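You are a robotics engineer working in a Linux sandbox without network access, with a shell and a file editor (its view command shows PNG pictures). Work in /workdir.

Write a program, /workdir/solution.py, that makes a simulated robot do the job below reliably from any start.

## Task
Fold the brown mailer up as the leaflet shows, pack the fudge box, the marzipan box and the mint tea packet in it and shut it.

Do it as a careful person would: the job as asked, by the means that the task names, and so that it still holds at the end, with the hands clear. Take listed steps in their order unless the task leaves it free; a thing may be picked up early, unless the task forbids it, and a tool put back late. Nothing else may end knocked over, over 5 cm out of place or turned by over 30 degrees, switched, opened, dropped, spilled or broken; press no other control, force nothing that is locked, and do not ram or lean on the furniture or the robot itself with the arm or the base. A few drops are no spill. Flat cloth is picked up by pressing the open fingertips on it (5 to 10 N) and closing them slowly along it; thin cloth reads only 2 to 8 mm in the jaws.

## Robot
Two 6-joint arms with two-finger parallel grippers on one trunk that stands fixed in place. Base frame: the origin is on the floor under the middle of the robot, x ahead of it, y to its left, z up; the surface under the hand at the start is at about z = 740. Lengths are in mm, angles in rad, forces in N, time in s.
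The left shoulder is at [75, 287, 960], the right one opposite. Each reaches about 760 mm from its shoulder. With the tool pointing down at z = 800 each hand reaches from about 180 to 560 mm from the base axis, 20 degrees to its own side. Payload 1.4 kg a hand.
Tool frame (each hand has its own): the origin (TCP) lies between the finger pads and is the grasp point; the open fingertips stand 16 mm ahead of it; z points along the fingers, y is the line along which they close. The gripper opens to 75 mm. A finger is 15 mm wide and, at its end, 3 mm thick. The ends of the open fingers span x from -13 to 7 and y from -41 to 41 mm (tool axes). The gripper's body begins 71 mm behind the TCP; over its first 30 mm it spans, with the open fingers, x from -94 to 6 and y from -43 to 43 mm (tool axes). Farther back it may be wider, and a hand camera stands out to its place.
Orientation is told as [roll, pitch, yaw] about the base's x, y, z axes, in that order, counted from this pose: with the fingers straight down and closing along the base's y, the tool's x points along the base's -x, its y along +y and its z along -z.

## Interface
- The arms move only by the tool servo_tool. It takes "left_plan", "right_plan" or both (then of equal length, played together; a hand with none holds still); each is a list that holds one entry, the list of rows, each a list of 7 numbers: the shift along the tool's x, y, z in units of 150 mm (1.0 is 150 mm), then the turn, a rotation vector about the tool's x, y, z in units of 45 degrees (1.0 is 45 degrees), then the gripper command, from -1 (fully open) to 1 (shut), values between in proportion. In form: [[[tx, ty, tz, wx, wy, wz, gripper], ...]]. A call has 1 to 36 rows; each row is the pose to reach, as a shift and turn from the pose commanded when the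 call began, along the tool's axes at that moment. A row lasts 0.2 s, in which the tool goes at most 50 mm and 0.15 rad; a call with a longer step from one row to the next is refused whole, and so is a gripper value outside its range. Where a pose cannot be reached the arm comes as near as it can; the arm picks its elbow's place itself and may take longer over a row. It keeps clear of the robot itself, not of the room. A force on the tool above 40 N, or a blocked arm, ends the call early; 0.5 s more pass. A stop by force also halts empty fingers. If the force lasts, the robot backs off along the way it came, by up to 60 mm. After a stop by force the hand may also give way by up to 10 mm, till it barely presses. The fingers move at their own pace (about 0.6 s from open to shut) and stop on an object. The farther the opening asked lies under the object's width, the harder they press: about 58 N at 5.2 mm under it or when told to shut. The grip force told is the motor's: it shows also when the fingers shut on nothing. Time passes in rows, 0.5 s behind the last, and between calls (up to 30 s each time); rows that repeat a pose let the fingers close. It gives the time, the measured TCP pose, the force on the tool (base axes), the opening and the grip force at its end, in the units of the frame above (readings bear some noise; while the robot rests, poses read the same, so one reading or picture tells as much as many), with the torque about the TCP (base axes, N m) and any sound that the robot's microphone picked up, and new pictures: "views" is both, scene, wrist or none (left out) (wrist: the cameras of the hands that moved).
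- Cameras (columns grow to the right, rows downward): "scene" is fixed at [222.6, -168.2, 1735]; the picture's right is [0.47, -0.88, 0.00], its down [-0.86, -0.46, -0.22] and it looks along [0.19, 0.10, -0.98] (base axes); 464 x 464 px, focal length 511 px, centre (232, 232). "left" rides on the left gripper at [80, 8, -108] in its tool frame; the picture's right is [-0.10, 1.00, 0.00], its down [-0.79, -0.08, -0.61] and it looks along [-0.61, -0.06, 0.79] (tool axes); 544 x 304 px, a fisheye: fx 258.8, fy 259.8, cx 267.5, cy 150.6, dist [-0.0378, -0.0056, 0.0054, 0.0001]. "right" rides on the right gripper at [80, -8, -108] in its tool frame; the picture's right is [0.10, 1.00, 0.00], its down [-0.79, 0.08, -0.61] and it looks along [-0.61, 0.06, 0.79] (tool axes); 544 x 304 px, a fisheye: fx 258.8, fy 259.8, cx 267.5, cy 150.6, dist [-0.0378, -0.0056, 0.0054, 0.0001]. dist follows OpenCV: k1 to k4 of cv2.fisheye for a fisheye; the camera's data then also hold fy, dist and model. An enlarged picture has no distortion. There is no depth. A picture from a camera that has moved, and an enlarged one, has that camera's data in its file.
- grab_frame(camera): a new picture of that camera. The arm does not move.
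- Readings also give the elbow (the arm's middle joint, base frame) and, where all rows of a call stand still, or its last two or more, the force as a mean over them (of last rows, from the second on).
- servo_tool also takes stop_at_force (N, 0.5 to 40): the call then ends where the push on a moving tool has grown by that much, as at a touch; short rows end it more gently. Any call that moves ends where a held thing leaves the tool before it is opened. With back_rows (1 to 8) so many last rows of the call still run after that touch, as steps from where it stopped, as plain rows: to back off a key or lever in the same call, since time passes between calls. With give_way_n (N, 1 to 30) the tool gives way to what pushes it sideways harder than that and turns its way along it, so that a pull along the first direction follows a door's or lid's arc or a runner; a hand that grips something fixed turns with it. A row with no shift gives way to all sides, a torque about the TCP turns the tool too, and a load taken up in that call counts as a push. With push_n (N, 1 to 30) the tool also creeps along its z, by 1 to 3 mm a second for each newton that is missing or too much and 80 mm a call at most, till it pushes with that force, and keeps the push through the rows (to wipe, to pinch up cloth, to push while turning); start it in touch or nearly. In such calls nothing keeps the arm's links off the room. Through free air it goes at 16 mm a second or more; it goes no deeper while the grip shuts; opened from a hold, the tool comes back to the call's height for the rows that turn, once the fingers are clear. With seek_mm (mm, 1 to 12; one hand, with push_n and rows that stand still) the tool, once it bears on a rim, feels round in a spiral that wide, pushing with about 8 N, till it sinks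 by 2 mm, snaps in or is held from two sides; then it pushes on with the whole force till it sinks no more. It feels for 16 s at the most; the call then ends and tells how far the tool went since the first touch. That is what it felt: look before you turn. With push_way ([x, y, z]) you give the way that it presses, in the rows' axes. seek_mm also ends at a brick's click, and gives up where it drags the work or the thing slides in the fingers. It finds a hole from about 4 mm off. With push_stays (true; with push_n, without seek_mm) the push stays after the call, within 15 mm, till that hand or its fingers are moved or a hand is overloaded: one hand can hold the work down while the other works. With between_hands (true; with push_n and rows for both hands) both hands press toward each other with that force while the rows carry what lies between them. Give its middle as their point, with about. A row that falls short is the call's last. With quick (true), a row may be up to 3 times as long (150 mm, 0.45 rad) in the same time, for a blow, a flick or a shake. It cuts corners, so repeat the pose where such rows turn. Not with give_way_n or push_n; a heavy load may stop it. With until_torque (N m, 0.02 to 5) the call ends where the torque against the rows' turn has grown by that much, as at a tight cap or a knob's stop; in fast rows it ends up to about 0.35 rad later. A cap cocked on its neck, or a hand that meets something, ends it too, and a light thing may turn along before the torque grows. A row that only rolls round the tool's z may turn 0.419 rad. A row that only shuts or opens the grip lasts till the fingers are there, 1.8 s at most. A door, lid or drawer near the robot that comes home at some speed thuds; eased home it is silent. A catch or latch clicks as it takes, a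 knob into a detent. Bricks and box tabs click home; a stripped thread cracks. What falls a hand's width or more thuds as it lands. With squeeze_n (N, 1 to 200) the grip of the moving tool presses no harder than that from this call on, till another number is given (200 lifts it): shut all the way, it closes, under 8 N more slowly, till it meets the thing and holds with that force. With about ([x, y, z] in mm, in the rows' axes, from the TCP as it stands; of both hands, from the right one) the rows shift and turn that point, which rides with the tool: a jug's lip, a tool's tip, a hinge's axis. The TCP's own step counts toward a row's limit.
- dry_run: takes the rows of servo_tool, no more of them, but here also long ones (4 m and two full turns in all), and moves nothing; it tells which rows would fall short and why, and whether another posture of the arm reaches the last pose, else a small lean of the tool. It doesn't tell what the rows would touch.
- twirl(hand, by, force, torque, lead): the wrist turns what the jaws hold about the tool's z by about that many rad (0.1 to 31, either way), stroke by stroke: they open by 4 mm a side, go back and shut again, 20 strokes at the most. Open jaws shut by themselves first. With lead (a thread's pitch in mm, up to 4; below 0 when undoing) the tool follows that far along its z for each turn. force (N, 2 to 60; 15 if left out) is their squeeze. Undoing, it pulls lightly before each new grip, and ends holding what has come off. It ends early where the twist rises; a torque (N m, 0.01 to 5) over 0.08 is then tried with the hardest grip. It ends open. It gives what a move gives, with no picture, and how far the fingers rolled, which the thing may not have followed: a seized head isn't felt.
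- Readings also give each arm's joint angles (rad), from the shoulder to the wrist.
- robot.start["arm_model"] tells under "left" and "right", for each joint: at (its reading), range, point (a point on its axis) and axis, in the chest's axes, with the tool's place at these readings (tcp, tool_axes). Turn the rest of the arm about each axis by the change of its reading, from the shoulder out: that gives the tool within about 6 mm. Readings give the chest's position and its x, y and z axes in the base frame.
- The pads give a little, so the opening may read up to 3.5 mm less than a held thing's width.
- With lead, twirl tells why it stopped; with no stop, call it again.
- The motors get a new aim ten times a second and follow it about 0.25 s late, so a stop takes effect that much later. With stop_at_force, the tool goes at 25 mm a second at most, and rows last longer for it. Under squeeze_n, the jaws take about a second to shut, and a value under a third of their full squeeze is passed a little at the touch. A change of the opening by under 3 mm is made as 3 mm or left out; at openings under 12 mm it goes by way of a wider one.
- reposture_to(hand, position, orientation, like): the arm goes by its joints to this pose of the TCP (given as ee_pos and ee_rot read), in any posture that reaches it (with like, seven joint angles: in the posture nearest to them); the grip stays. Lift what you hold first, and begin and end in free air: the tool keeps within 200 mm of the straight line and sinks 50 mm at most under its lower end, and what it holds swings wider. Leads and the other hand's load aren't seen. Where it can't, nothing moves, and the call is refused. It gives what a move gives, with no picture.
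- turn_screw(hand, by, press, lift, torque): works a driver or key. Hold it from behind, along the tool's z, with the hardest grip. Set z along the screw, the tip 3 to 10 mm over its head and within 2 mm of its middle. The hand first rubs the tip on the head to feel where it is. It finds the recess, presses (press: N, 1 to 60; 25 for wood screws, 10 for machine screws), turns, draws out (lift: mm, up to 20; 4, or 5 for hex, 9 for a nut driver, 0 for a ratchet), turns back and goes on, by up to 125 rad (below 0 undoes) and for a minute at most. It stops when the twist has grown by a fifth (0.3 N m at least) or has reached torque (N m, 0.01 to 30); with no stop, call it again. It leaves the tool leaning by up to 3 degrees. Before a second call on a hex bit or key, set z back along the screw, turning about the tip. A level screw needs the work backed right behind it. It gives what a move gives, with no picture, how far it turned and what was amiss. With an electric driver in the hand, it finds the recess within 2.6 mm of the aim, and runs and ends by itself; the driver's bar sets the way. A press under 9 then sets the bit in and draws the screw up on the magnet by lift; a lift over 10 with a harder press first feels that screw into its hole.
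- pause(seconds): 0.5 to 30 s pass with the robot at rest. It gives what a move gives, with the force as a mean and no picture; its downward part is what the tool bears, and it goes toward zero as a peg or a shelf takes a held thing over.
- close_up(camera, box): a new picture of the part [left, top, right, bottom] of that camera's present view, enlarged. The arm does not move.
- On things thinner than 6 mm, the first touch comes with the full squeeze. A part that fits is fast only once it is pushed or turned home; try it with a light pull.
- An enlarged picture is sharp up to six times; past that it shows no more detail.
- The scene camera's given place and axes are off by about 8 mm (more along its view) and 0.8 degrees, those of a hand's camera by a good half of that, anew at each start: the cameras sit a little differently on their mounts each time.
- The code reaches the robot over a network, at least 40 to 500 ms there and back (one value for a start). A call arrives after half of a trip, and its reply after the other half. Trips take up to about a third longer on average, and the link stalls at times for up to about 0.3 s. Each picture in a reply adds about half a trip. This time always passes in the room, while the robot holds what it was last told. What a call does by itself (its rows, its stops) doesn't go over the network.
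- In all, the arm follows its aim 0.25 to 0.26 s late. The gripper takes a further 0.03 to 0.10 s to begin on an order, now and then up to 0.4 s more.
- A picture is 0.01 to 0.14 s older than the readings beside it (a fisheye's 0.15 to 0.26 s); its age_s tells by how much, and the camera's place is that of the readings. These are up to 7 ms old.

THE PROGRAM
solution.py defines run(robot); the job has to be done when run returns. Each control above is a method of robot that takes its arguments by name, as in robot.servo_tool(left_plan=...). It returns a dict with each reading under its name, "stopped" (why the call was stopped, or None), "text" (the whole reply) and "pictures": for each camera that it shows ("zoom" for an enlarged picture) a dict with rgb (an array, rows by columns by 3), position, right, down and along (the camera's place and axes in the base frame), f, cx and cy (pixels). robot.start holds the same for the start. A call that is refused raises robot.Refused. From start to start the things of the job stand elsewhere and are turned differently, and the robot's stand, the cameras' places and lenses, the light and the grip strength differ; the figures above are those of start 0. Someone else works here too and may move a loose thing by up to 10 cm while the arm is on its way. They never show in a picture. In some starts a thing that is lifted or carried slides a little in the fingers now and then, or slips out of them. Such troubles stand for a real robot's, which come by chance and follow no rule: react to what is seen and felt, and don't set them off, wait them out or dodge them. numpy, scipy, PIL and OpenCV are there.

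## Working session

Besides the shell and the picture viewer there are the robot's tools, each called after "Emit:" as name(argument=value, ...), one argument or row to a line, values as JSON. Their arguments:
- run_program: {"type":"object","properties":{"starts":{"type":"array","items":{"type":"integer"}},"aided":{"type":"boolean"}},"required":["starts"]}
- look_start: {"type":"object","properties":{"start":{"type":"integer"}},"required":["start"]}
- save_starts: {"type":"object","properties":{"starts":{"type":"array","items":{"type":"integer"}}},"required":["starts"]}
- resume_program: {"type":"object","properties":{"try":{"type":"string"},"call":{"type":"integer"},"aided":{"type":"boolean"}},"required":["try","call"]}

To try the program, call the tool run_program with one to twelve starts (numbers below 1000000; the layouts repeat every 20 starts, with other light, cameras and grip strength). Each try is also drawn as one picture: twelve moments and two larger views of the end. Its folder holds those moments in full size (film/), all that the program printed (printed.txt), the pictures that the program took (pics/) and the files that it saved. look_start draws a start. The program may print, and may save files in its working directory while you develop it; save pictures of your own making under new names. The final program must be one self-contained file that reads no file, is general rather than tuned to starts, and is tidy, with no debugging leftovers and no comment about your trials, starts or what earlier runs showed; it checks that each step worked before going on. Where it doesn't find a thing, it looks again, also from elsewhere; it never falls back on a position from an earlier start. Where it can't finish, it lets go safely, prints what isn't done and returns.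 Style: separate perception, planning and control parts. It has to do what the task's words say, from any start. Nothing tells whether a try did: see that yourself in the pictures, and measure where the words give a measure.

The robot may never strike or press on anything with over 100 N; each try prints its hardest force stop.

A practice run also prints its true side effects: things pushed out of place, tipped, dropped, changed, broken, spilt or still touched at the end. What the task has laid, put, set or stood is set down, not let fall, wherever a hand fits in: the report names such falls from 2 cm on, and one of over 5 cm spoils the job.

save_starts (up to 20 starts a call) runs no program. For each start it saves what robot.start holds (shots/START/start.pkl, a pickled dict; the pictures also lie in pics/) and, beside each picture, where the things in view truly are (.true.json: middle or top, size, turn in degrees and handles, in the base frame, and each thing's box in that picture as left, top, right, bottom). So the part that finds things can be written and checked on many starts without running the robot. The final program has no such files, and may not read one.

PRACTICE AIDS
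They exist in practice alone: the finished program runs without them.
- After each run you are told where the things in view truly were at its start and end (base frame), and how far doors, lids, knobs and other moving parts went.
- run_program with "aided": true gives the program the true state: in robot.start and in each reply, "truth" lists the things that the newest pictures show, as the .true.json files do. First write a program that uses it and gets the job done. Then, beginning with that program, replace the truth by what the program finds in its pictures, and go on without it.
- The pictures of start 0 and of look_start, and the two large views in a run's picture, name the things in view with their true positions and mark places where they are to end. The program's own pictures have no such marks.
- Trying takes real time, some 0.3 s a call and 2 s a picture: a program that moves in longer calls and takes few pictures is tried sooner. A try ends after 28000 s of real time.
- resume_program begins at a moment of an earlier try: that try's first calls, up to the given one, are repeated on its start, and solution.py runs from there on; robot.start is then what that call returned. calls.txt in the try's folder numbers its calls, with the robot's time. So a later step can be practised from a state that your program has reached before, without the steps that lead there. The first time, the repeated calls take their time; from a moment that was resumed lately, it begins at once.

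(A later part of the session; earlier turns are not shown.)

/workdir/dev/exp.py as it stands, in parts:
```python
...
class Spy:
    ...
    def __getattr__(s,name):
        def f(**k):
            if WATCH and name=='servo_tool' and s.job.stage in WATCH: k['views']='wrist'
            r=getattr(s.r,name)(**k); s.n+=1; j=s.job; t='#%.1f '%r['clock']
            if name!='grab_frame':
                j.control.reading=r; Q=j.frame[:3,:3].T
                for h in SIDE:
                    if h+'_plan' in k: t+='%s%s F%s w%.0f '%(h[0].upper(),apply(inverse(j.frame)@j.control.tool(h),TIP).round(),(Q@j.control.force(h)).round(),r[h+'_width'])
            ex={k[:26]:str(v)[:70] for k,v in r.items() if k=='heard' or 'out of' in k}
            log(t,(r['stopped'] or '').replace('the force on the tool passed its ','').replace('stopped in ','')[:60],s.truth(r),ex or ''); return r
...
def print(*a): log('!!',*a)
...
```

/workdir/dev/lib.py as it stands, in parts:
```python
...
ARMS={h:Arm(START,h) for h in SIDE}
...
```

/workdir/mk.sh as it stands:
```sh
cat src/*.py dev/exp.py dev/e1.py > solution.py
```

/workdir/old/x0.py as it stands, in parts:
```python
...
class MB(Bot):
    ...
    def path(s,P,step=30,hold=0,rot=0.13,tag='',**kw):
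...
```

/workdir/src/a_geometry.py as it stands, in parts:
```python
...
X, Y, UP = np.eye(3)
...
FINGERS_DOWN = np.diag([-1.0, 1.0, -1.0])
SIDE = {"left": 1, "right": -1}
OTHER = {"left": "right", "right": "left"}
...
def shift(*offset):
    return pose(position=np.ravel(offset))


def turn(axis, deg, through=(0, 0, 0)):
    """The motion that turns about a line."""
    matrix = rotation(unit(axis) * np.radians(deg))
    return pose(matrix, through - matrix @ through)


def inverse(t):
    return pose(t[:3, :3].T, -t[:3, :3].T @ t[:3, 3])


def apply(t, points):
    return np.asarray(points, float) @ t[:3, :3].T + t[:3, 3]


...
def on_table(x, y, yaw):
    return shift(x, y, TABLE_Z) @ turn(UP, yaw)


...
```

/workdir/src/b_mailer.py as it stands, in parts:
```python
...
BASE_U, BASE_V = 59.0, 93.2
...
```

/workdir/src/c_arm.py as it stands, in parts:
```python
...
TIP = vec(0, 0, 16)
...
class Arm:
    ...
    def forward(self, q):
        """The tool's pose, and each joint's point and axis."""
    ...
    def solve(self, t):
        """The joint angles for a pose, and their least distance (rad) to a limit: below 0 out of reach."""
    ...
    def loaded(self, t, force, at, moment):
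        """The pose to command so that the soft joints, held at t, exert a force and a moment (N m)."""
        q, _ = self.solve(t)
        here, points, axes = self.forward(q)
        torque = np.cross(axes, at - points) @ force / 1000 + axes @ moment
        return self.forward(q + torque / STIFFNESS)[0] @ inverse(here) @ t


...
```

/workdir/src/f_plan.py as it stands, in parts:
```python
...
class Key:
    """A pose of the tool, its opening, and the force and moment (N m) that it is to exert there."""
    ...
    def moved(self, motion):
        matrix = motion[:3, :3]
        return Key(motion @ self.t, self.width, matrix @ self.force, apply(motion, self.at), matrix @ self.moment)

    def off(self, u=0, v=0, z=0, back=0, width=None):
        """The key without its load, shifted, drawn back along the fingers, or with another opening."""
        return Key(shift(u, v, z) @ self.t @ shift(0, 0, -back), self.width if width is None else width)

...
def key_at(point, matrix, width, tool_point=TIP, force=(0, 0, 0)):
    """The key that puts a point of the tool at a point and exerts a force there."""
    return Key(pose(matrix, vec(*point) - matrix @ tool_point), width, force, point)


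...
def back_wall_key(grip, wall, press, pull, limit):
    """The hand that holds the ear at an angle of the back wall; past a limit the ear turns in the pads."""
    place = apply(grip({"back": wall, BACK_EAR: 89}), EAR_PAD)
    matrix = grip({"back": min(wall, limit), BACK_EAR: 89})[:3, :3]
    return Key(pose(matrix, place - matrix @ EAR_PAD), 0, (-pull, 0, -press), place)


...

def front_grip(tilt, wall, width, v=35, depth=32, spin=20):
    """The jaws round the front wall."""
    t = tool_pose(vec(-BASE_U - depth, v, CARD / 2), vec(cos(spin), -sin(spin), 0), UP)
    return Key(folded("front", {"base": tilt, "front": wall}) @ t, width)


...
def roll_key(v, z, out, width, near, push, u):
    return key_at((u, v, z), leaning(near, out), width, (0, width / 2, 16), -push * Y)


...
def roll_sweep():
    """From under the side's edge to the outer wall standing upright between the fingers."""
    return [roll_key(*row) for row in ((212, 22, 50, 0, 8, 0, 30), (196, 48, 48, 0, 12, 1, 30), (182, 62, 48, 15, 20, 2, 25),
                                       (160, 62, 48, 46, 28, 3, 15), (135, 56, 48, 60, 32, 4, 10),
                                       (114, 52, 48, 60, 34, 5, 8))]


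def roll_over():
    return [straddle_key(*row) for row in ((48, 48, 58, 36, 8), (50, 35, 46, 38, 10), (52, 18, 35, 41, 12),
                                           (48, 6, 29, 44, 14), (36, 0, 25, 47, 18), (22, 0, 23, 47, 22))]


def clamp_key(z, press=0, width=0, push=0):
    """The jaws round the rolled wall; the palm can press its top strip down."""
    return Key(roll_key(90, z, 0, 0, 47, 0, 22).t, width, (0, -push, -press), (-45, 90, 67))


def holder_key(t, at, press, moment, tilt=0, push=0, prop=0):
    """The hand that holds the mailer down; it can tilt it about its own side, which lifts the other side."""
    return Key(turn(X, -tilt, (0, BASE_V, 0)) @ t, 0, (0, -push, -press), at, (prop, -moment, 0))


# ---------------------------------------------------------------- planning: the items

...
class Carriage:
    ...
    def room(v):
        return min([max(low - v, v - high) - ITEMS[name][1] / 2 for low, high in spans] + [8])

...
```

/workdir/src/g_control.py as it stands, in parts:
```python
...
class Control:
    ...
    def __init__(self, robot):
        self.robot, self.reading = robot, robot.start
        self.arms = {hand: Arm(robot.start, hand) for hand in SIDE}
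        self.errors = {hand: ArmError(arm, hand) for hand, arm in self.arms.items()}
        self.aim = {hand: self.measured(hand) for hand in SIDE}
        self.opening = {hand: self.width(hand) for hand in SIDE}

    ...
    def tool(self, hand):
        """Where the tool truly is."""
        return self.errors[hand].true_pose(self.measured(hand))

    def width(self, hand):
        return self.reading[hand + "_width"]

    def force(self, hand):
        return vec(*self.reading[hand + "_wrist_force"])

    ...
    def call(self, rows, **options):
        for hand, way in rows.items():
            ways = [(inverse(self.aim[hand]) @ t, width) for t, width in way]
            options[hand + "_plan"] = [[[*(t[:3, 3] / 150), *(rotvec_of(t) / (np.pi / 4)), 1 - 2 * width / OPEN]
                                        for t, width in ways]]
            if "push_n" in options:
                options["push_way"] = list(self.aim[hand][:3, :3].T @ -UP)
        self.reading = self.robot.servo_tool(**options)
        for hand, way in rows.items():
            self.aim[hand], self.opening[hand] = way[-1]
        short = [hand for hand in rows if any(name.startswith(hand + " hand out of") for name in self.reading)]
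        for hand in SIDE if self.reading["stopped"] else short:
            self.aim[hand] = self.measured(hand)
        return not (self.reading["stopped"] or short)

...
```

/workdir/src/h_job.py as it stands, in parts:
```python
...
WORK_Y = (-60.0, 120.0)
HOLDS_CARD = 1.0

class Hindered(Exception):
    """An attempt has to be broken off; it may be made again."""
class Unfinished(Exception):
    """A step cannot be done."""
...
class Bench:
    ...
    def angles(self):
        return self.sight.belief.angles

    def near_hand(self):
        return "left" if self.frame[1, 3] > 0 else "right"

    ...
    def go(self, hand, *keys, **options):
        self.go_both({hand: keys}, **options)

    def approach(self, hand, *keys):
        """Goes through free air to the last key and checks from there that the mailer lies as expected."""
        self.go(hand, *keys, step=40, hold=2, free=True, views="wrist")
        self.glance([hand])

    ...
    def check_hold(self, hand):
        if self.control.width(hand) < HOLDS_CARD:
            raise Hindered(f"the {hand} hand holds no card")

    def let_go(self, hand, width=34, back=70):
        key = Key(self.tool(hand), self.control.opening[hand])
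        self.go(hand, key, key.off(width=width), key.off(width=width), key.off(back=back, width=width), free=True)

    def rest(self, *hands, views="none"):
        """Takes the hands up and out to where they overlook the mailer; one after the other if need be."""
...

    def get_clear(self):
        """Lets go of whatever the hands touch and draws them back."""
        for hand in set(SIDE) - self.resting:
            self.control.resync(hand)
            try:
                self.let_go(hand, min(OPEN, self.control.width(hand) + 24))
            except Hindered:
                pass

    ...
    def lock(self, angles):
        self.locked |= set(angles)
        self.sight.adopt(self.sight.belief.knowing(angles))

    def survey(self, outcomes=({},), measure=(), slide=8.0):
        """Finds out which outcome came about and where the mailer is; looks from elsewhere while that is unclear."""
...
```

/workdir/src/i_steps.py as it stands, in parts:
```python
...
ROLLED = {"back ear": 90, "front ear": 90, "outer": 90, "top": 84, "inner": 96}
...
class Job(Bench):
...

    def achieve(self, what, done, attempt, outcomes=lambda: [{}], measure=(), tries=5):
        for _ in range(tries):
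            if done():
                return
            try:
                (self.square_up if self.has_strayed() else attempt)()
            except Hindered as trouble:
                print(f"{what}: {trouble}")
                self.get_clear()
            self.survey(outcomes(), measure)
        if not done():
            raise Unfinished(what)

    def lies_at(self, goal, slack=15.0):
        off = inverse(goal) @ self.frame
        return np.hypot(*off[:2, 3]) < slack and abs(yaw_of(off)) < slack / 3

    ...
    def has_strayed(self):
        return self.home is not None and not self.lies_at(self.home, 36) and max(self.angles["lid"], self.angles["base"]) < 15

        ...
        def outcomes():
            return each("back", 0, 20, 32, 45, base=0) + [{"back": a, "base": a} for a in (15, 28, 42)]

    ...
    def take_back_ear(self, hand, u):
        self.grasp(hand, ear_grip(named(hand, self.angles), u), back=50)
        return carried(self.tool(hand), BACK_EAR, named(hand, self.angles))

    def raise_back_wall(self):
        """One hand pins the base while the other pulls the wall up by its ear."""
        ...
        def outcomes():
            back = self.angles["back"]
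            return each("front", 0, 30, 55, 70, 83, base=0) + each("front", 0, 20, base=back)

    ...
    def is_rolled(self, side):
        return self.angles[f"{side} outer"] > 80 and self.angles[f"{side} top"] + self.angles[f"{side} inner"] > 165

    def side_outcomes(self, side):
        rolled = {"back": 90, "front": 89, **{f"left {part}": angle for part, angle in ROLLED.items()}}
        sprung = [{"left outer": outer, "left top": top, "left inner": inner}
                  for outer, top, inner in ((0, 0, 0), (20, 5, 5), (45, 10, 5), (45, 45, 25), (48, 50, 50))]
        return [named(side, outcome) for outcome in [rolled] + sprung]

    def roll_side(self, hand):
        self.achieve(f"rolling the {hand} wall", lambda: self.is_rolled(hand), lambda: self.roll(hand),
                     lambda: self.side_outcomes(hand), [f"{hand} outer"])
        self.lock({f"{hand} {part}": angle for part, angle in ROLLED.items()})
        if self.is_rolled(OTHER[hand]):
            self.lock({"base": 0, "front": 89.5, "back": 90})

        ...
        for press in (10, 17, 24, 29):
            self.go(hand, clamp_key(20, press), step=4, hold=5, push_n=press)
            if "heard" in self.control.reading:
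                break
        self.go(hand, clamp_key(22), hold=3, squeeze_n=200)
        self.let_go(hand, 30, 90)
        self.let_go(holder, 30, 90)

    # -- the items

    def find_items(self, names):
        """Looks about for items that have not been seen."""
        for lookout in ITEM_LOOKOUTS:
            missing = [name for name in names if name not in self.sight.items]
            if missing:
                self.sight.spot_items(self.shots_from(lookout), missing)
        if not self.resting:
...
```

```bash
cd /workdir; cat > tmp/ed.py <<'E'
def sub(f,a,b):
    f='/workdir/src/'+f if '/' not in f else f
    t=open(f).read(); assert t.count(a)==1,(f,a,t.count(a)); open(f,'w').write(t.replace(a,b))
def between(f,a,b,new):
    f='/workdir/src/'+f if '/' not in f else f
    t=open(f).read(); i=t.index(a); j=t.index(b,i+1); open(f,'w').write(t[:i]+new+t[j:])
E
python3 - <<'E'
import sys; sys.path.insert(0,'tmp')
from ed import *
sub('f_plan.py','(48, 6, 29, 44, 14), (36, 0, 25, 47, 18), (22, 0, 23, 47, 22))]','(48, 6, 29, 44, 18), (38, 0, 25, 48, 26), (27, 0, 23, 49, 33))]')
sub('f_plan.py','''def clamp_key(z, press=0, width=0, push=0):''','''def clamp_key(width=0, push=0, press=0):''')
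sub('f_plan.py','''Key(roll_key(90, z, 0, 0, 47, 0, 22).t, width, (0, -push, -press), (-45, 90, 67))''','''Key(roll_key(90, 26, 0, 0, 48, 0, 33).t, width, (0, -push, -press), (-35, 90, 67))''')
sub('f_plan.py','''def front_grip(''','''def rocking_keys():
    """Shut fingertips come down behind the front wall of the tipped mailer and rock it forward."""
    return [key_at((u, 30, z), FINGERS_DOWN, 0) for u, z in ((45, 200), (45, 70), (25, 45), (-5, 20), (-5, 120))]


def front_grip(''')
sub('g_control.py','''        self.reading = self.robot.servo_tool(**options)
''','''        self.reading = self.robot.servo_tool(**options)
        self.clicks += str(self.reading.get("heard")).count("click")
''')
sub('g_control.py','self.robot, self.reading = robot, robot.start','self.robot, self.reading, self.clicks = robot, robot.start, 0')
between('i_steps.py','    def roll_side','    # -- the items','''    def roll_side(self, side):
        clicks = self.control.clicks
        self.achieve(f"rolling the {side} wall", lambda: self.is_rolled(side), lambda: self.roll(side),
                     lambda: self.side_outcomes(side), [f"{side} outer"], tries=6)
        self.lock({f"{side} {part}": angle for part, angle in ROLLED.items()})
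        if self.is_rolled(OTHER[side]):
            self.lock({"base": 0, "front": 89.5, "back": 90})
        for _ in range(2):
            if self.control.clicks < clicks + 2:
                self.attempt(f"pressing the {side} wall home", lambda: (self.clamp(side), self.press_home(side)))
                self.survey()

    def hold_back_wall(self, hand):
        """Grips a back ear and holds the back wall upright; returns the holder's keys, and those that ease the wall back."""
        wall = self.angles["back"]
        grip, limit = self.take_back_ear(hand, 94), min(wall, 44) + 40

        def key(angle, press, pull, limit=limit):
            return back_wall_key(grip, angle, press, pull, limit).moved(shift(3 * UP))

        rows = [(wall + 3, 5, 1), (60, 10, 3), (72, 13, 5), (limit, 15, 6)]
        self.go(hand, *(key(*row) for row in rows if row[0] > wall), step=6)
        self.check_hold(hand)
        self.go(hand, key(90, 20, 8), step=5, hold=8, squeeze_n=26, push_n=20)
        self.go(hand, key(90, 20, 8), hold=3, squeeze_n=200)
        self.check_hold(hand)
        return Holder(key(87, 0, 0, limit - 4).t, (BASE_U, 85, 0), 20, 0.75), [key(80, 8, 0, limit - 10), key(56, 0, 0, limit - 32)]

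    def clamp(self, hand):
        """Grips a rolled wall."""
        key = clamp_key(width=40)
        self.approach(hand, key.off(z=140), key.off(z=70))
        self.go(hand, key, step=15)
        self.go(hand, key.off(width=0), hold=4, squeeze_n=200)
        self.check_hold(hand)

    def press_home(self, hand):
        """With the jaws lightly round a rolled wall, the palm presses on it till its two tabs click."""
        clicks = self.control.clicks
        self.go(hand, clamp_key(), hold=3, squeeze_n=12)
        for press in (12, 20, 27):
            if self.control.clicks < clicks + 2:
                self.go(hand, clamp_key(press=press), step=4, hold=6, push_n=press)
        self.go(hand, clamp_key(), hold=3, squeeze_n=200)
        self.let_go(hand, 30, 90)

    def roll(self, hand):
        holder, sweep, clicks = OTHER[hand], roll_sweep(), self.control.clicks
        if self.angles["base"] > 10:
            return self.go(self.near_hand(), *rocking_keys(), step=20, free=True)
        if self.angles["back"] < 30:
            return self.raise_back_wall()
        if self.is_rolled(holder):
            self.clamp(holder)
            holding, easing = Holder(self.tool(holder), (10, 85, 0), 18, 0), []
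        else:
            holding, easing = self.hold_back_wall(holder)
        try:
            self.go(hand, sweep[0].off(v=45, z=100), sweep[0].off(v=33), step=40, free=True)
            self.go(holder, holding.key(tilt=9))
            self.go(hand, sweep[0], step=12)
            self.go(holder, holding.key(push=4, prop=0.9))
            self.check_hold(holder)
            self.go(hand, *sweep[1:], step=12)
            self.check_hold(holder)
            self.go(hand, *roll_over(), step=10)
            self.go(hand, clamp_key(16, push=5), clamp_key(push=3), hold=5)
            self.press_home(hand)
        except Hindered as trouble:
            print(f"rolling the {hand} wall: {trouble}")
            self.get_clear(hand)
        if easing and self.control.clicks == clicks:
            self.go(holder, *easing, step=8)
        self.let_go(holder, 30, 90)

''')
between('f_plan.py','def holder_key','# ---------------------------------------------------------------- planning: the items','''class Holder:
    """The hand that holds the mailer down with a force at a point, and with a moment that keeps the back wall up."""

    def __init__(self, t, at, press, moment):
        self.t, self.at, self.press, self.moment = t, at, press, moment

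    def key(self, tilt=0, push=0, prop=0):
        """It can tilt the mailer about its own side, which lifts the other side, or brace it against the other hand."""
        return Key(turn(X, -tilt, (0, BASE_V, 0)) @ self.t, 0, (0, -push, -self.press), self.at, (prop, -self.moment, 0))


''')
between('i_steps.py','    def achieve','    def lies_at','''    def attempt(self, what, action):
        try:
            action()
        except Hindered as trouble:
            print(f"{what}: {trouble}")
            self.get_clear(*SIDE)

    def achieve(self, what, done, action, outcomes=lambda: [{}], measure=(), tries=5):
        for _ in range(tries):
            if done():
                return
            self.attempt(what, self.square_up if self.has_strayed() else action)
            self.survey(outcomes(), measure)
        if not done():
            raise Unfinished(what)

''')
sub('i_steps.py','''            self.get_clear()
            self.rest(*SIDE)''','''            self.get_clear(*SIDE)
            self.rest(*SIDE)''')
sub('h_job.py','def get_clear(self):','def get_clear(self, *hands):')
sub('h_job.py','''        for hand in set(SIDE) - self.resting:
''','''        for hand in sorted(set(hands) - self.resting):
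''')
E
sh mk.sh
```

```text
(no output)
```

Emit:
resume_program(
  try="106_start3",
  call=139,
  aided=true,
)

```text
start 3: the program ran to its end; ended at 518 s after 59 calls; force stops 2, the hardest at 48 N; side effects: none; picture: runs/108_start3/film.png
truly, at the start (base frame, mm): brown mailer middle [354.0, 169.0, 741.0], turned -89.0 degrees; fudge box middle [527.0, 356.0, 749.0], turned -118.0 degrees; brown mailer inside top [358.0, 169.0, 743.0], turned -89.0 degrees; marzipan box middle [283.0, -158.0, 749.0], turned 78.0 degrees; mint tea packet middle [540.0, -65.0, 749.0], turned 156.0 degrees; brown mailer left front ear middle [262.0, 283.0, 741.0], turned to -0.0 degrees (shut 90.0, open 0.0); brown mailer left outer wall middle [351.0, 294.0, 741.0], turned to -0.0 degrees (shut 90.0, open 0.0); brown mailer left wall top middle [350.0, 329.0, 741.0], turned to 0.0 degrees (shut 90.0, open 0.0); brown mailer right inner wall middle [359.0, -25.0, 741.0], turned to 0.0 degrees (shut 90.0, open 0.0); brown mailer right front ear middle [268.0, 50.0, 741.0], turned to -0.0 degrees (shut 90.0, open 0.0); brown mailer front wall middle [264.0, 167.0, 741.0], turned to 0.0 degrees (shut 90.0, open 0.0); brown mailer right wall top middle [358.0, 9.0, 741.0], turned to 0.0 degrees (shut 90.0, open 0.0); brown mailer left inner wall middle [349.0, 363.0, 741.0], turned to 0.0 degrees (shut 90.0, open 0.0); brown mailer right outer wall middle [357.0, 44.0, 741.0], turned to -0.0 degrees (shut 90.0, open 0.0); brown mailer left back ear middle [440.0, 287.0, 741.0], turned to 0.0 degrees (shut 90.0, open 0.0); brown mailer back wall middle [445.0, 171.0, 741.0], turned to -0.0 degrees (shut 90.0, open 0.0)
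truly, at the end (base frame, mm): brown mailer middle [370.0, 128.0, 741.0], turned -86.0 degrees; fudge box middle [530.0, 354.0, 749.0], turned -179.0 degrees; brown mailer inside top [374.0, 129.0, 743.0], turned -86.0 degrees; marzipan box middle [283.0, -158.0, 749.0], turned 78.0 degrees; mint tea packet middle [541.0, -91.0, 749.0], turned 178.0 degrees; brown mailer left lid wing middle [424.0, 238.0, 863.0], turned to 0.1 degrees (shut 90.0, open 0.0); brown mailer left wall top middle [363.0, 218.0, 805.0], turned to 88.0 degrees (shut 90.0, open 0.0); brown mailer right lid wing middle [441.0, 28.0, 863.0], turned to -1.4 degrees (shut 90.0, open 0.0); brown mailer right wall top middle [377.0, 38.0, 805.0], turned to 81.3 degrees (shut 90.0, open 0.0); brown mailer left outer wall middle [363.0, 222.0, 773.0], turned to 89.6 degrees (shut 90.0, open 0.0); brown mailer left inner wall middle [364.0, 215.0, 774.0], turned to 91.3 degrees (shut 90.0, open 0.0); brown mailer right outer wall middle [377.0, 35.0, 773.0], turned to 89.6 degrees (shut 90.0, open 0.0); brown mailer right inner wall middle [377.0, 42.0, 775.0], turned to 98.0 degrees (shut 90.0, open 0.0); brown mailer tuck flap middle [434.0, 133.0, 947.0], turned to 0.1 degrees (shut 90.0, open 0.0); long slat middle [411.0, -253.0, 770.0], turned -180.0 degrees; brown mailer lid middle [432.0, 133.0, 862.0], turned to -0.3 degrees (shut 90.0, open 0.0)
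truly, parts that move: brown mailer left front ear turns from 90 (shut) to 0 (open) degrees: -0 at the start, -0 to 90.1 on the way, 89.5 at the end; brown mailer left outer wall turns from 90 (shut) to 0 (open) degrees: -0 at the start, -0 to 90.4 on the way, 89.6 at the end; brown mailer left wall top turns from 90 (shut) to 0 (open) degrees: 0 at the start, 0 to 90.4 on the way, 88 at the end; brown mailer right inner wall turns from 90 (shut) to 0 (open) degrees: 0 at the start, -0.1 to 104.1 on the way, 98 at the end; brown mailer right front ear turns from 90 (shut) to 0 (open) degrees: -0 at the start, -0 to 90 on the way, 89.5 at the end; brown mailer front wall turns from 90 (shut) to 0 (open) degrees: 0 at the start, 0 to 88.9 on the way, 88.9 at the end; brown mailer right wall top turns from 90 (shut) to 0 (open) degrees: 0 at the start, -0.1 to 98.4 on the way, 81.3 at the end; brown mailer left inner wall turns from 90 (shut) to 0 (open) degrees: 0 at the start, 0 to 111.2 on the way, 91.3 at the end
```

```bash
cd /workdir; ./lg "" 150 8-9
```

```text
--- 108_start3
resume 0.6 106_start3/sta stage 7
== 8 roll the first side wall
140 R[62 -92 95] F[1 1 3] w30 M[369 121]0
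 glance sh0.90/68 [-2 -3 0] d[-1 2]0.4
141 R[63 -91 43] F[-6 -5 1] w30
142 R[64 -91 43] F[-9 -7 1] w2 M[371 123]-1 Rbe=87
143 R[29 -95 32] F[-1 -1 19] w2 M[371 122]-1 back=73
144 R[14 -98 19] F[7 -1 21] w2 Rbe=85 back=90
145 R[14 -98 19] F[5 -2 20] w2
146 L[29 246 20] F[-1 0 2] w0
147 R[19 -104 21] F[-3 2 17] w2 M[371 121]-1 t8 Rout=8 back=87
148 L[27 212 17] F[4 4 -3] w0
149 R[19 -97 23] F[-4 -4 17] w2 Lin=4 Lout=8 Ltop=4 M[371 123]-1 Rout=1
150 L[0 84 76] F[2 4 0] w60 Lfe=90 Lin=12 Lout=90 Ltop=34 M[367 120]2 Rbe=87
151 L[18 86 21] F[2 -1 -4] w23 row 16 (left hand): the held thing left the tool; the comman Lin=104 Ltop=71 M[379 121]-4 Rbe=84
152 L[15 87 16] F[-3 1 4] w23 R[20 -98 22] F[3 -1 14] w2
153 L[18 90 16] F[-4 1 0] w9 Lin=111 Ltop=69
154 L[18 90 17] F[-3 -1 -1] w9
155 L[19 91 15] F[-5 0 10] w9 row 4 (left hand): limit at 48 N (the readings are from afte Lin=107 Ltop=73 M[380 121]-4
!! rolling the left wall: stopped in row 4 (left hand): the force on the tool passed its limit at 48 N (the readings are from after the stop); the com
156 L[-29 90 65] F[4 0 -3] w33 Lin=105 M[381 123]-5
157 R[51 -93 41] F[-7 -5 0] w2 Lin=106 M[389 121]1 t12 Rbe=87 Rwing=-3
158 R[29 -94 122] F[0 -1 -4] w30 Ltop=71 M[404 121]10
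159 L[-41 213 172] F[-5 -1 0] w75 R[-38 -211 174] F[6 3 0] w75
S@159 n2 sh0.89 Lout=93~1.8 d[-3 0]-0.3 Ltop:84/71 Lin:96/108 back:82/87
160 L[30 91 93] F[0 -1 2] w39 back=82
 glance sh0.83/60 [0 -3 0] d[-2 3]0.3
161 L[32 90 23] F[1 0 4] w39
162 L[32 90 23] F[1 -1 2] w8 Lin=109
163 L[33 89 23] F[-2 2 2] w9 M[405 121]10
164 L[38 89 23] F[-2 0 4] w9 row 4 (left hand): limit at 44 N (the readings are from afte Lin=102 Ltop=78 M[408 121]9
!! pressing the left wall home: stopped in row 4 (left hand): the force on the tool passed its limit at 44 N (the readings are from after the stop); t
165 L[-17 88 69] F[4 -1 -3] w33 M[406 122]10
166 L[-41 213 174] F[-6 0 -2] w75 R[-39 -212 175] F[-7 -1 -2] w75
S@166 n2 sh0.92 d[-1 0]-0.3
167 L[30 92 94] F[-1 -1 3] w42
 glance sh0.84/59 [-1 -1 0] d[0 1]-0.0
168 L[30 92 24] F[0 -1 4] w42
169 L[31 91 24] F[-3 2 2] w8 M[407 122]10
170 L[31 91 24] F[-3 1 1] w9
171 L[29 94 21] F[2 -1 1] w9 Lin=90 Ltop=90 M[404 124]10 t1 back=86 front=88 {'heard': 'click, click'}
172 L[32 92 24] F[2 -2 -4] w9 M[407 123]10 t1
173 L[-32 89 87] F[3 -2 -2] w30 Ltop=89 M[407 123]10
174 L[-40 213 173] F[-5 -1 -2] w75 R[-39 -211 175] F[-6 -1 -1] w75
S@174 n2 sh0.91 d[-1 -1]0.0
== 9 roll the second side wall
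175 L[-69 55 78] F[3 0 1] w36
 glance sh0.86/68 [1 -3 0] d[-3 1]-0.0
176 L[-63 29 29] F[0 1 3] w36
177 L[-62 29 28] F[-2 1 1] w2 M[406 122]10 t3
178 L[-62 30 28] F[4 0 1] w2 M[369 121]1 t6
179 L[-63 30 28] F[2 -1 2] w2 M[368 120]1 t6
180 L[-63 29 28] F[0 -2 0] w2
181 L[-69 64 88] F[0 -2 -2] w34 M[365 120]2
182 L[-39 211 174] F[-3 -2 -1] w75 R[-43 -211 173] F[5 2 1] w75
S@182 n2 sh0.91 Rout=-1~2.4 d[-1 1]-0.0
183 L[32 91 95] F[0 1 3] w40
 glance sh0.86/61 [-1 0 0] d[0 1]0.2
184 L[30 92 23] F[0 0 2] w40
185 L[31 92 23] F[0 0 5] w9 M[365 121]2
186 R[30 -247 19] F[-3 -1 2] w0
187 L[28 99 20] F[-6 -1 22] w9 M[365 124]2 t9
188 R[29 -212 21] F[2 -1 1] w0
189 L[28 94 20] F[-5 2 15] w9 M[365 123]2 Rin=4 Rout=10 Rtop=5
190 R[5 -87 79] F[-3 -6 4] w60 M[364 124]1 Rbe=90 Rfe=90 Rin=12 Rout=90 Rtop=26
191 R[22 -80 24] F[-12 -2 19] w25 M[374 127]6 Rin=61 Rtop=98
192 R[28 -84 25] F[-6 1 8] w9 M[375 129]7 Rin=104 Rtop=76
193 R[28 -85 25] F[-6 4 6] w9 Rin=102 Rtop=78
194 R[30 -85 18] F[-7 1 16] w10 Rin=100 Rtop=80 {'heard': 'click, click'}
195 R[30 -84 20] F[-5 4 5] w9
196 R[-33 -87 72] F[0 -1 -4] w30 M[372 128]5 Rin=98 back=88
197 L[-34 99 81] F[1 1 -4] w30 M[370 128]4
198 L[-41 212 174] F[-5 -2 -1] w75 R[-39 -212 172] F[-4 -1 -1] w75
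S@198 n2 sh0.89 Rout=93~1.5 d[-2 0]0.6
END stage 9 cpu 6 calls 59 {'Lfe': 90, 'Lout': 90, 'Ltop': 88, 'Rin': 98, 'Rfe': 90, 'front': 89, 'Rtop': 81, 'Lin': 91, 'Rout': 90, 'Lbe': 90, 'back'
```

```bash
cd /workdir; grep -h "left the tool" runs/108_start3/calls.txt runs/108_start3/log.txt runs/108_start3/printed.txt | head -3 | cut -c1-600; grep -h "^!!" runs/108_start3/log.txt | head -2; grep -h "left the tool" runs/*/log.txt | grep "^!!" | head -2; sed -n 150,153p runs/108_start3/calls.txt | cut -c1-300
```

```text
#410.3 L[18. 86. 21.] F[ 2. -1. -4.] w23  row 16 (left hand): the held thing left the tool; the comman Lin=104 Ltop=71 M[379. 121.]-4 Rbe=84 
!! rolling the left wall: stopped in row 4 (left hand): the force on the tool passed its limit at 48 N (the readings are from after the stop); the commanded pose is now the measured one
!! pressing the left wall home: stopped in row 4 (left hand): the force on the tool passed its limit at 44 N (the readings are from after the stop); the commanded pose is now the measured one
150 406.5 s servo_tool
151 410.3 s servo_tool
152 411.9 s servo_tool
153 414.0 s servo_tool
```

```bash
cd /workdir; cat > tmp/r3.py <<'E'
import sys; sys.path.insert(0,'/workdir/dev')
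from lib import *
for y in (120,-120):
  fr=on_table(370,y,0); A=ARMS['left']
  for k in roll_over()+[clamp_key(16,5),clamp_key(0,3),clamp_key(),clamp_key(press=12),clamp_key(press=27)]:
    q=k.moved(fr); c=A.loaded(q.t,q.force,q.at,q.moment)
    print(apply(k.t,TIP).round(),k.force.round(),k.moment.round(2),apply(inverse(fr)@c,TIP).round(),'%.2f'%A.room(c),np.degrees(A.solve(c)[0]).round())
E
python3 tmp/r3.py
```

```text
[ 8. 77. 70.] [ 0. -5. -7.] [0.49 0.   0.  ] [-4. 75. 60.] 0.18 [ -6.  18. 154. -32.  49.  27.]
[10. 77. 63.] [  0.  -4. -11.] [0.51 0.   0.  ] [-13.  81.  44.] 0.14 [  1.  12. 155. -24.  65.  23.]
[12. 79. 57.] [  0.  -2. -15.] [0.49 0.   0.  ] [-28.  90.  30.] 0.07 [ 12.   8. 155. -17.  85.  19.]
[18. 82. 50.] [  0.  -5. -14.] [0.36 0.   0.  ] [-16.  81.  28.] 0.11 [ 20.  11. 153. -20.  96.  18.]
[26. 84. 38.] [ 0. -2. -7.] [0.47 0.   0.  ] [ 7. 88. 23.] 0.19 [ 23.  16. 154. -31. 106.  14.]
[33. 84. 27.] [ 0. -2. -4.] [0.46 0.   0.  ] [22. 87. 18.] 0.25 [ 22.  21. 153. -38. 106.  13.]
[33. 90. 26.] [ 0. -5.  0.] [0. 0. 0.] [36. 79. 29.] 0.32 [ 21.  20. 153. -40. 103.  16.]
[33. 90. 26.] [ 0. -3.  0.] [0. 0. 0.] [35. 84. 28.] 0.31 [ 21.  20. 153. -40. 104.  15.]
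[33. 90. 26.] [0. 0. 0.] [0. 0. 0.] [33. 90. 26.] 0.30 [ 21.  20. 153. -39. 105.  14.]
[33. 90. 26.] [  0.   0. -12.] [0. 0. 0.] [14. 96. 11.] 0.22 [ 21.  21. 153. -35. 105.  14.]
[33. 90. 26.] [  0.   0. -27.] [0. 0. 0.] [-11. 104.  -6.] 0.12 [ 21.  21. 154. -30. 104.  14.]
[ 8. 77. 70.] [ 0. -5. -7.] [0.49 0.   0.  ] [-6. 82. 53.] 0.18 [ 41.  30. 137. -40.  85.  58.]
[10. 77. 63.] [  0.  -4. -11.] [0.51 0.   0.  ] [-13.  95.  35.] 0.15 [ 46.  28. 131. -21.  96.  53.]
[12. 79. 57.] [  0.  -2. -15.] [0.49 0.   0.  ] [-19. 106.  26.] 0.11 [ 51.  30. 121.  -1. 109.  48.]
[18. 82. 50.] [  0.  -5. -14.] [0.36 0.   0.  ] [-5. 84. 30.] 0.15 [ 54.  35. 112.   5. 116.  47.]
[26. 84. 38.] [ 0. -2. -7.] [0.47 0.   0.  ] [13. 91. 25.] 0.21 [ 56.  39. 109.   4. 126.  43.]
[33. 84. 27.] [ 0. -2. -4.] [0.46 0.   0.  ] [25. 89. 19.] 0.26 [ 55.  41. 109.  -1. 127.  42.]
[33. 90. 26.] [ 0. -5.  0.] [0. 0. 0.] [36. 74. 32.] 0.32 [ 55.  40. 109.  -5. 126.  45.]
[33. 90. 26.] [ 0. -3.  0.] [0. 0. 0.] [35. 80. 29.] 0.31 [ 54.  40. 109.  -4. 126.  44.]
[33. 90. 26.] [0. 0. 0.] [0. 0. 0.] [33. 90. 26.] 0.30 [ 54.  40. 109.  -2. 127.  43.]
[33. 90. 26.] [  0.   0. -12.] [0. 0. 0.] [ 20. 102.  11.] 0.25 [ 54.  41. 110.   1. 126.  43.]
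[33. 90. 26.] [  0.   0. -27.] [0. 0. 0.] [  4. 117.  -7.] 0.18 [ 54.  42. 110.   4. 124.  43.]
```

```bash
cd /workdir; python3 - <<'E'
import sys; sys.path.insert(0,'tmp')
from ed import *
sub('f_plan.py','(48, 6, 29, 44, 18), (38, 0, 25, 48, 26), (27, 0, 23, 49, 33))]','(48, 6, 29, 44, 22), (38, 0, 25, 48, 32), (28, 0, 23, 49, 40))]')
sub('f_plan.py','roll_key(90, 26, 0, 0, 48, 0, 33)','roll_key(90, 28, 0, 0, 48, 0, 34)')
sub('i_steps.py','''        for press in (12, 20, 27):
            if self.control.clicks < clicks + 2:
                self.go(hand, clamp_key(press=press), step=4, hold=6, push_n=press)
''','''        for depth in range(1, 17):
            self.go(hand, clamp_key(press=min(3 * depth, 24)).moved(shift(-depth * UP)))
            if self.control.clicks > clicks + 1 or np.linalg.norm(self.control.force(hand)) > 30:
                break
''')
sub('i_steps.py','''returns the holder's keys, and those that ease the wall back.''','''returns the holder, and the key that eases the wall back.''')
sub('i_steps.py','[key(80, 8, 0, limit - 10), key(56, 0, 0, limit - 32)]','key(72, 3, 0, limit - 15)')
sub('i_steps.py','18, 0), []','18, 0), None')
sub('i_steps.py','self.go(holder, *easing, step=8)','self.go(holder, easing, step=8)')
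E
sh mk.sh
```

```text
(no output)
```

Emit:
resume_program(
  try="106_start3",
  call=139,
  aided=true,
)

```text
start 3: the program ran to its end; ended at 534 s after 67 calls; force stops 0; side effects: none; picture: runs/109_start3/film.png
truly, at the start (base frame, mm): brown mailer middle [354.0, 169.0, 741.0], turned -89.0 degrees; fudge box middle [527.0, 356.0, 749.0], turned -118.0 degrees; brown mailer inside top [358.0, 169.0, 743.0], turned -89.0 degrees; marzipan box middle [283.0, -158.0, 749.0], turned 78.0 degrees; mint tea packet middle [540.0, -65.0, 749.0], turned 156.0 degrees; brown mailer left front ear middle [262.0, 283.0, 741.0], turned to -0.0 degrees (shut 90.0, open 0.0); brown mailer left outer wall middle [351.0, 294.0, 741.0], turned to -0.0 degrees (shut 90.0, open 0.0); brown mailer left wall top middle [350.0, 329.0, 741.0], turned to 0.0 degrees (shut 90.0, open 0.0); brown mailer right inner wall middle [359.0, -25.0, 741.0], turned to 0.0 degrees (shut 90.0, open 0.0); brown mailer right front ear middle [268.0, 50.0, 741.0], turned to -0.0 degrees (shut 90.0, open 0.0); brown mailer front wall middle [264.0, 167.0, 741.0], turned to 0.0 degrees (shut 90.0, open 0.0); brown mailer right wall top middle [358.0, 9.0, 741.0], turned to 0.0 degrees (shut 90.0, open 0.0); brown mailer left inner wall middle [349.0, 363.0, 741.0], turned to 0.0 degrees (shut 90.0, open 0.0); brown mailer right outer wall middle [357.0, 44.0, 741.0], turned to -0.0 degrees (shut 90.0, open 0.0); brown mailer left back ear middle [440.0, 287.0, 741.0], turned to 0.0 degrees (shut 90.0, open 0.0); brown mailer back wall middle [445.0, 171.0, 741.0], turned to -0.0 degrees (shut 90.0, open 0.0)
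truly, at the end (base frame, mm): brown mailer middle [393.0, 135.0, 741.0], turned -92.0 degrees; fudge box middle [530.0, 354.0, 749.0], turned -179.0 degrees; brown mailer inside top [397.0, 135.0, 743.0], turned -92.0 degrees; marzipan box middle [283.0, -158.0, 749.0], turned 78.0 degrees; mint tea packet middle [532.0, -91.0, 749.0], turned 179.0 degrees; brown mailer left lid wing middle [457.0, 238.0, 863.0], turned to 0.1 degrees (shut 90.0, open 0.0); brown mailer left wall top middle [396.0, 225.0, 805.0], turned to 81.1 degrees (shut 90.0, open 0.0); brown mailer right lid wing middle [451.0, 28.0, 863.0], turned to 0.1 degrees (shut 90.0, open 0.0); brown mailer right wall top middle [390.0, 45.0, 805.0], turned to 80.4 degrees (shut 90.0, open 0.0); brown mailer left outer wall middle [396.0, 228.0, 773.0], turned to 89.6 degrees (shut 90.0, open 0.0); brown mailer left inner wall middle [396.0, 221.0, 775.0], turned to 98.1 degrees (shut 90.0, open 0.0); brown mailer right outer wall middle [390.0, 41.0, 773.0], turned to 89.6 degrees (shut 90.0, open 0.0); brown mailer right inner wall middle [390.0, 49.0, 775.0], turned to 98.8 degrees (shut 90.0, open 0.0); brown mailer tuck flap middle [455.0, 133.0, 947.0], turned to 0.1 degrees (shut 90.0, open 0.0); brown mailer lid middle [454.0, 133.0, 862.0], turned to 0.1 degrees (shut 90.0, open 0.0); long slat middle [411.0, -253.0, 770.0], turned -180.0 degrees
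truly, parts that move: brown mailer left front ear turns from 90 (shut) to 0 (open) degrees: -0 at the start, -0 to 90.6 on the way, 89.5 at the end; brown mailer left outer wall turns from 90 (shut) to 0 (open) degrees: -0 at the start, -0 to 90.4 on the way, 89.6 at the end; brown mailer left wall top turns from 90 (shut) to 0 (open) degrees: 0 at the start, 0 to 89.7 on the way, 81.1 at the end; brown mailer right inner wall turns from 90 (shut) to 0 (open) degrees: 0 at the start, 0 to 104.9 on the way, 98.8 at the end; brown mailer right front ear turns from 90 (shut) to 0 (open) degrees: -0 at the start, -0 to 90 on the way, 89.5 at the end; brown mailer front wall turns from 90 (shut) to 0 (open) degrees: 0 at the start, 0 to 89.1 on the way, 89.1 at the end; brown mailer right wall top turns from 90 (shut) to 0 (open) degrees: 0 at the start, 0 to 98.8 on the way, 80.4 at the end; brown mailer left inner wall turns from 90 (shut) to 0 (open) degrees: 0 at the start, 0 to 106.1 on the way, 98.1 at the end
```

```bash
cd /workdir; ./lg "" 150 8-9 | tail -n +12
```

```text
147 R[18 -102 23] F[-1 4 15] w2 M[370 121]-1 t8 Rbe=86 Rout=8 back=89
148 L[27 212 17] F[5 5 -3] w0
149 R[17 -95 24] F[-5 -4 18] w2 Lin=4 Lout=8 Ltop=4 M[370 122]-1 Rout=1
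150 L[0 84 76] F[2 4 -2] w60 Lfe=90 Lin=12 Lout=90 Ltop=35 M[368 121]0 Rbe=87
151 L[-8 77 43] F[0 0 1] w34 row 8 (left hand): the held thing left the tool; the command Lin=44 Ltop=90 M[368 119]1
152 L[23 87 17] F[-11 2 16] w25 R[18 -96 23] F[0 -4 13] w2 Lin=82 Ltop=83 M[380 125]-6 Rbe=82
153 L[22 86 19] F[-1 3 -3] w19 Lin=91 Ltop=78 M[379 124]-5
154 L[23 88 19] F[-3 1 -3] w19 Lin=93
155 L[23 90 19] F[0 0 1] w18 Lin=97 Ltop=74 M[380 124]-5
156 L[22 90 18] F[-4 -1 13] w18
157 L[22 90 17] F[-7 4 12] w18
158 L[23 91 17] F[-13 3 24] w18 M[380 125]-6
159 L[22 91 16] F[-13 2 31] w18
160 L[24 90 20] F[-1 3 -3] w15 Lbe=92 Lin=103 Ltop=71 M[380 124]-5
161 L[-39 92 83] F[2 0 -4] w30 Lfe=86 Lin=59 Lout=52 Ltop=50 M[377 123]-4 Rbe=84 back=91
162 R[29 -91 36] F[-4 -5 2] w2 M[376 127]-3 t1 back=78
163 R[-14 -94 110] F[1 -1 -3] w30 Lbe=90 M[374 127]-3
164 L[-40 213 175] F[-1 0 1] w74 R[-38 -212 175] F[-4 -1 -2] w74
165 L[0 181 214] F[0 0 -2] w74 R[1 -179 216] F[-5 -3 -3] w74
166 L[12 209 242] F[-2 -1 -2] w74 R[14 -209 244] F[5 3 2] w74
167 L[-40 211 176] F[0 1 2] w74 R[-41 -214 176] F[1 0 2] w74
S@167 n6 sh0.92 Lout=51~0.6 d[-3 0]0.0 Ltop:55/49 Lin:52/58 back:46/78
168 R[46 -94 95] F[0 0 2] w30 back=46
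 glance sh0.92/79 [-1 -3 0] d[-1 3]0.0 Ltop:56/49 Lin:51/58
169 R[49 -92 45] F[-1 -2 3] w30
170 R[49 -91 44] F[-8 -9 2] w2 M[373 128]-3 Rbe=87
171 R[19 -92 25] F[2 -1 17] w2 M[372 127]-2 Rbe=92 back=84
172 R[13 -95 19] F[6 -2 22] w2 back=89
173 R[13 -95 19] F[6 -2 22] w2
174 L[28 248 22] F[1 0 1] w0
175 R[18 -101 22] F[-3 2 18] w2 M[373 127]-2 t7 Rbe=90 Rout=7 back=87
176 L[27 212 18] F[5 4 -3] w0
177 R[19 -90 22] F[-2 -4 16] w2 M[373 130]-1 Rout=1
178 L[0 84 75] F[3 3 -4] w60 Lfe=88 Lout=82
179 L[26 87 18] F[-17 5 30] w24 Lfe=91 Lin=91 Lout=90 Ltop=77 M[383 128]-5 back=89
180 L[28 88 20] F[1 0 1] w8 Lin=106 Ltop=74 M[384 127]-5
181 L[28 90 20] F[1 0 2] w9
182 L[28 90 20] F[-4 1 7] w9
183 L[28 90 19] F[-7 0 16] w9 Lin=102 Ltop=78
184 L[27 90 18] F[-8 2 25] w9 Lin=100 Ltop=80 {'heard': 'click, click'}
185 L[29 90 20] F[2 -1 -2] w9
186 L[-32 88 82] F[4 0 -2] w30
187 R[-30 -90 90] F[0 0 -3] w30 M[384 129]-5 front=88
188 L[-42 212 172] F[-6 -3 -1] w75 R[-38 -210 175] F[-6 -2 -2] w75
S@188 n2 sh0.92 Lout=93~1.7 d[-4 0]0.3
== 9 roll the second side wall
189 L[31 90 94] F[0 1 3] w40
 glance sh0.81/58 [-3 -1 0] d[-1 1]0.4
190 L[32 91 26] F[0 0 3] w40
191 L[33 92 25] F[-3 0 3] w9
192 R[27 -247 21] F[0 0 3] w0
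193 L[29 98 20] F[-7 -2 24] w9 M[385 132]-4 t8
194 R[26 -212 22] F[-4 -2 2] w0
195 L[31 92 22] F[-7 1 18] w9 M[386 131]-5 Rin=5 Rout=10 Rtop=5
196 R[5 -87 81] F[-1 -6 5] w60 Rfe=90 Rin=12 Rout=90 Rtop=27
197 R[26 -81 25] F[-13 -5 19] w25 M[394 132]-1 Rin=60 Rtop=99
198 R[29 -85 27] F[-4 2 4] w9 M[396 135]0 Rin=105 Rtop=75
199 R[29 -85 27] F[-6 -1 3] w10
200 R[29 -86 26] F[-4 4 6] w10 Rin=102 Rtop=78
201 R[29 -86 25] F[-8 -1 11] w10
202 R[29 -86 23] F[-8 -3 13] w10 Rin=100 Rtop=80 {'heard': 'click, click'}
203 R[30 -85 25] F[-7 -4 1] w9
204 R[-34 -86 84] F[1 1 -3] w30 M[394 135]-1
205 L[-32 93 81] F[4 0 -2] w30 Lin=98 M[393 135]-2
206 L[-40 211 173] F[-7 -4 -1] w75 R[-37 -211 173] F[-2 -2 -1] w75
S@206 n2 sh0.89 Rout=93~1.5 d[-3 0]0.3
END stage 9 cpu 13 calls 67 {'Lfe': 90, 'Lout': 90, 'Ltop': 81, 'Rin': 99, 'Rfe': 90, 'front': 89, 'Rtop': 80, 'Lin': 98, 'Rout': 90, 'Lbe': 90, 'back
```

```bash
cd /workdir; python3 - <<'E'
import cv2,glob,numpy as np
fs=[f'/workdir/runs/109_start3/pics/{n}' for n in ('152_right.png','153_left.png','159_left.png','180_left.png')]
print(sorted(x.split('/')[-1] for x in glob.glob('/workdir/runs/109_start3/pics/*.png'))[8:22])
E
ls runs/109_start3/film
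```

```text
['184_left.png', '186_right.png', '187_left.png', '188_right.png', '189_left.png', '190_left.png', '191_left.png', '191_right.png', '192_left.png', '193_left.png', '194_left.png', '195_left.png', '196_left.png', '198_left.png']
00_377s.png
01_399s.png
02_399s.png
03_420s.png
04_448s.png
05_448s.png
06_472s.png
07_472s.png
08_500s.png
09_526s.png
10_526s.png
11_534s.png
```

```bash
cd /workdir; ls runs/109_start3/pics/*.png | xargs -n1 basename | head -40 | tr '\n' ' '; cat runs/109_start3/calls.txt | sed -n 148,162p | tr '\n' ';'
```

```text
177_left.png 177_right.png 178_right.png 179_right.png 180_right.png 181_right.png 182_right.png 183_right.png 184_left.png 186_right.png 187_left.png 188_right.png 189_left.png 190_left.png 191_left.png 191_right.png 192_left.png 193_left.png 194_left.png 195_left.png 196_left.png 198_left.png 199_left.png 200_left.png 201_left.png 202_right.png 203_right.png 204_left.png 204_right.png 205_left.png 205_right.png 206_left.png 206_right.png 208_left.png 208_right.png 209_right.png 210_right.png 211_right.png 212_right.png 213_right.png 148 401.6 s servo_tool;149 402.6 s servo_tool;150 406.4 s servo_tool;151 409.3 s servo_tool;152 412.5 s servo_tool;153 414.5 s servo_tool;154 415.9 s servo_tool;155 417.4 s servo_tool;156 419.0 s servo_tool;157 420.1 s servo_tool;158 421.1 s servo_tool;159 422.1 s servo_tool;160 423.7 s servo_tool;161 426.1 s servo_tool;162 428.3 s servo_tool;xargs: basename: terminated by signal 13
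```

```bash
cd /workdir; python3 - <<'E'
import cv2,glob,numpy as np
ims=[cv2.imread(f'/workdir/runs/109_start3/pics/{n}.png') for n in ('191_right','192_left','191_left','199_left')]
cv2.imwrite('tmp/a.png',cv2.resize(np.vstack([np.hstack(ims[:2]),np.hstack(ims[2:])]),None,fx=1.2,fy=1.2))
E
```

```text
(no output)
```

View /workdir/tmp/a.png

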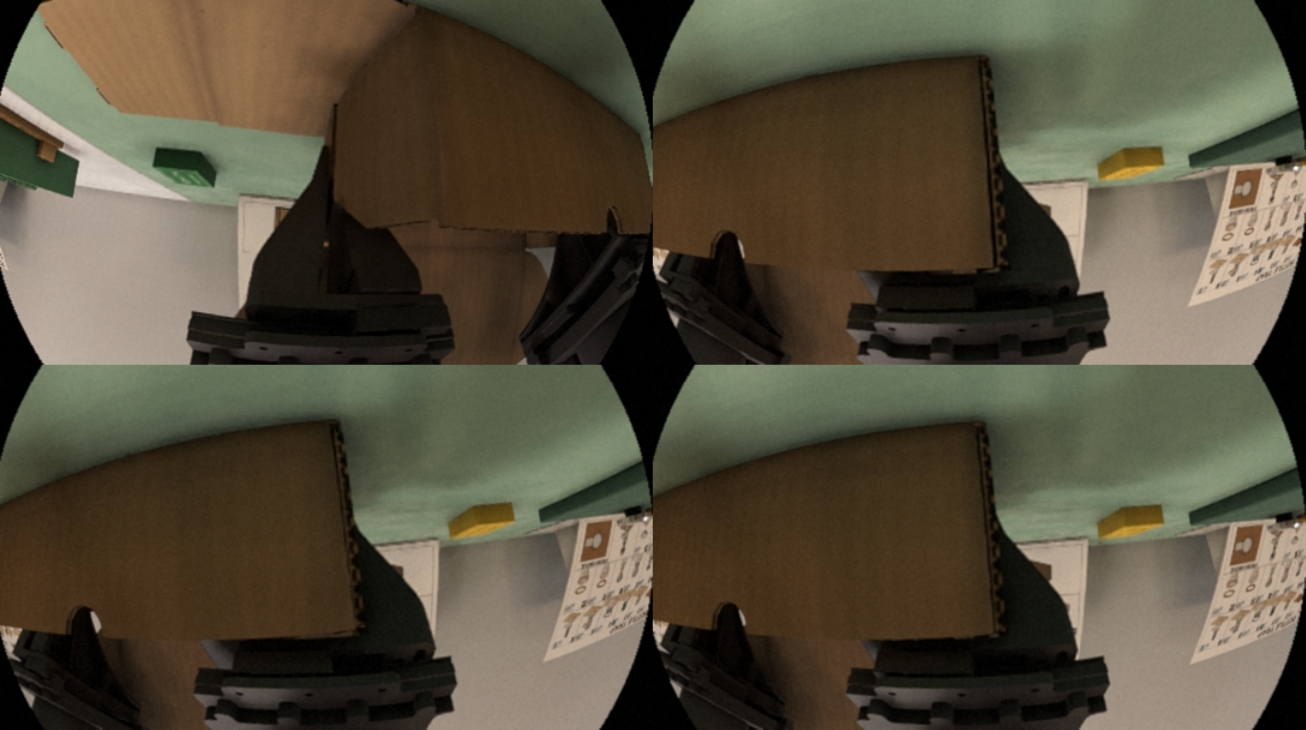

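```bash
cd /workdir; python3 - <<'E'
import sys; sys.path.insert(0,'tmp')
from ed import *
sub('/workdir/dev/exp.py',"t+='%s%s F%s w%.0f '%(h[0].upper(),apply(inverse(j.frame)@j.control.tool(h),TIP).round(),(Q@j.control.force(h)).round(),r[h+'_width'])","t+='%s%s F%s w%.0f%s '%(h[0].upper(),apply(inverse(j.frame)@j.control.tool(h),TIP).round(),(Q@j.control.force(h)).round(),r[h+'_width'],'/%.0f'%r[h+'_finger_force'] if r[h+'_finger_force']>3 and r[h+'_width']>3 else '')")
sub('i_steps.py','''            self.go(hand, clamp_key(16, push=5), clamp_key(push=3), hold=5)
            self.press_home(hand)
''','''            self.squeeze_wall(hand)
            self.press_home(hand)
''')
sub('i_steps.py','''    def press_home(''','''    def squeeze_wall(self, hand):
        """Shuts the jaws till the inner wall lies against the outer one; lifts a little if its tabs catch on the base."""
        for lift in (0, 4, 8, 4):
            keys = [key.moved(shift(lift * UP)) for key in (clamp_key(20, push=5), clamp_key(push=3))]
            self.go(hand, *keys, hold=6, squeeze_n=200)
            if self.control.width(hand) < ROLLED_WIDTH:
                return
        raise Hindered("the inner wall does not come upright")

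    def press_home(''')
sub('h_job.py','HOLDS_CARD = 1.0','HOLDS_CARD, ROLLED_WIDTH = 1.0, 11.5')
E
sh mk.sh
```

```text
(no output)
```

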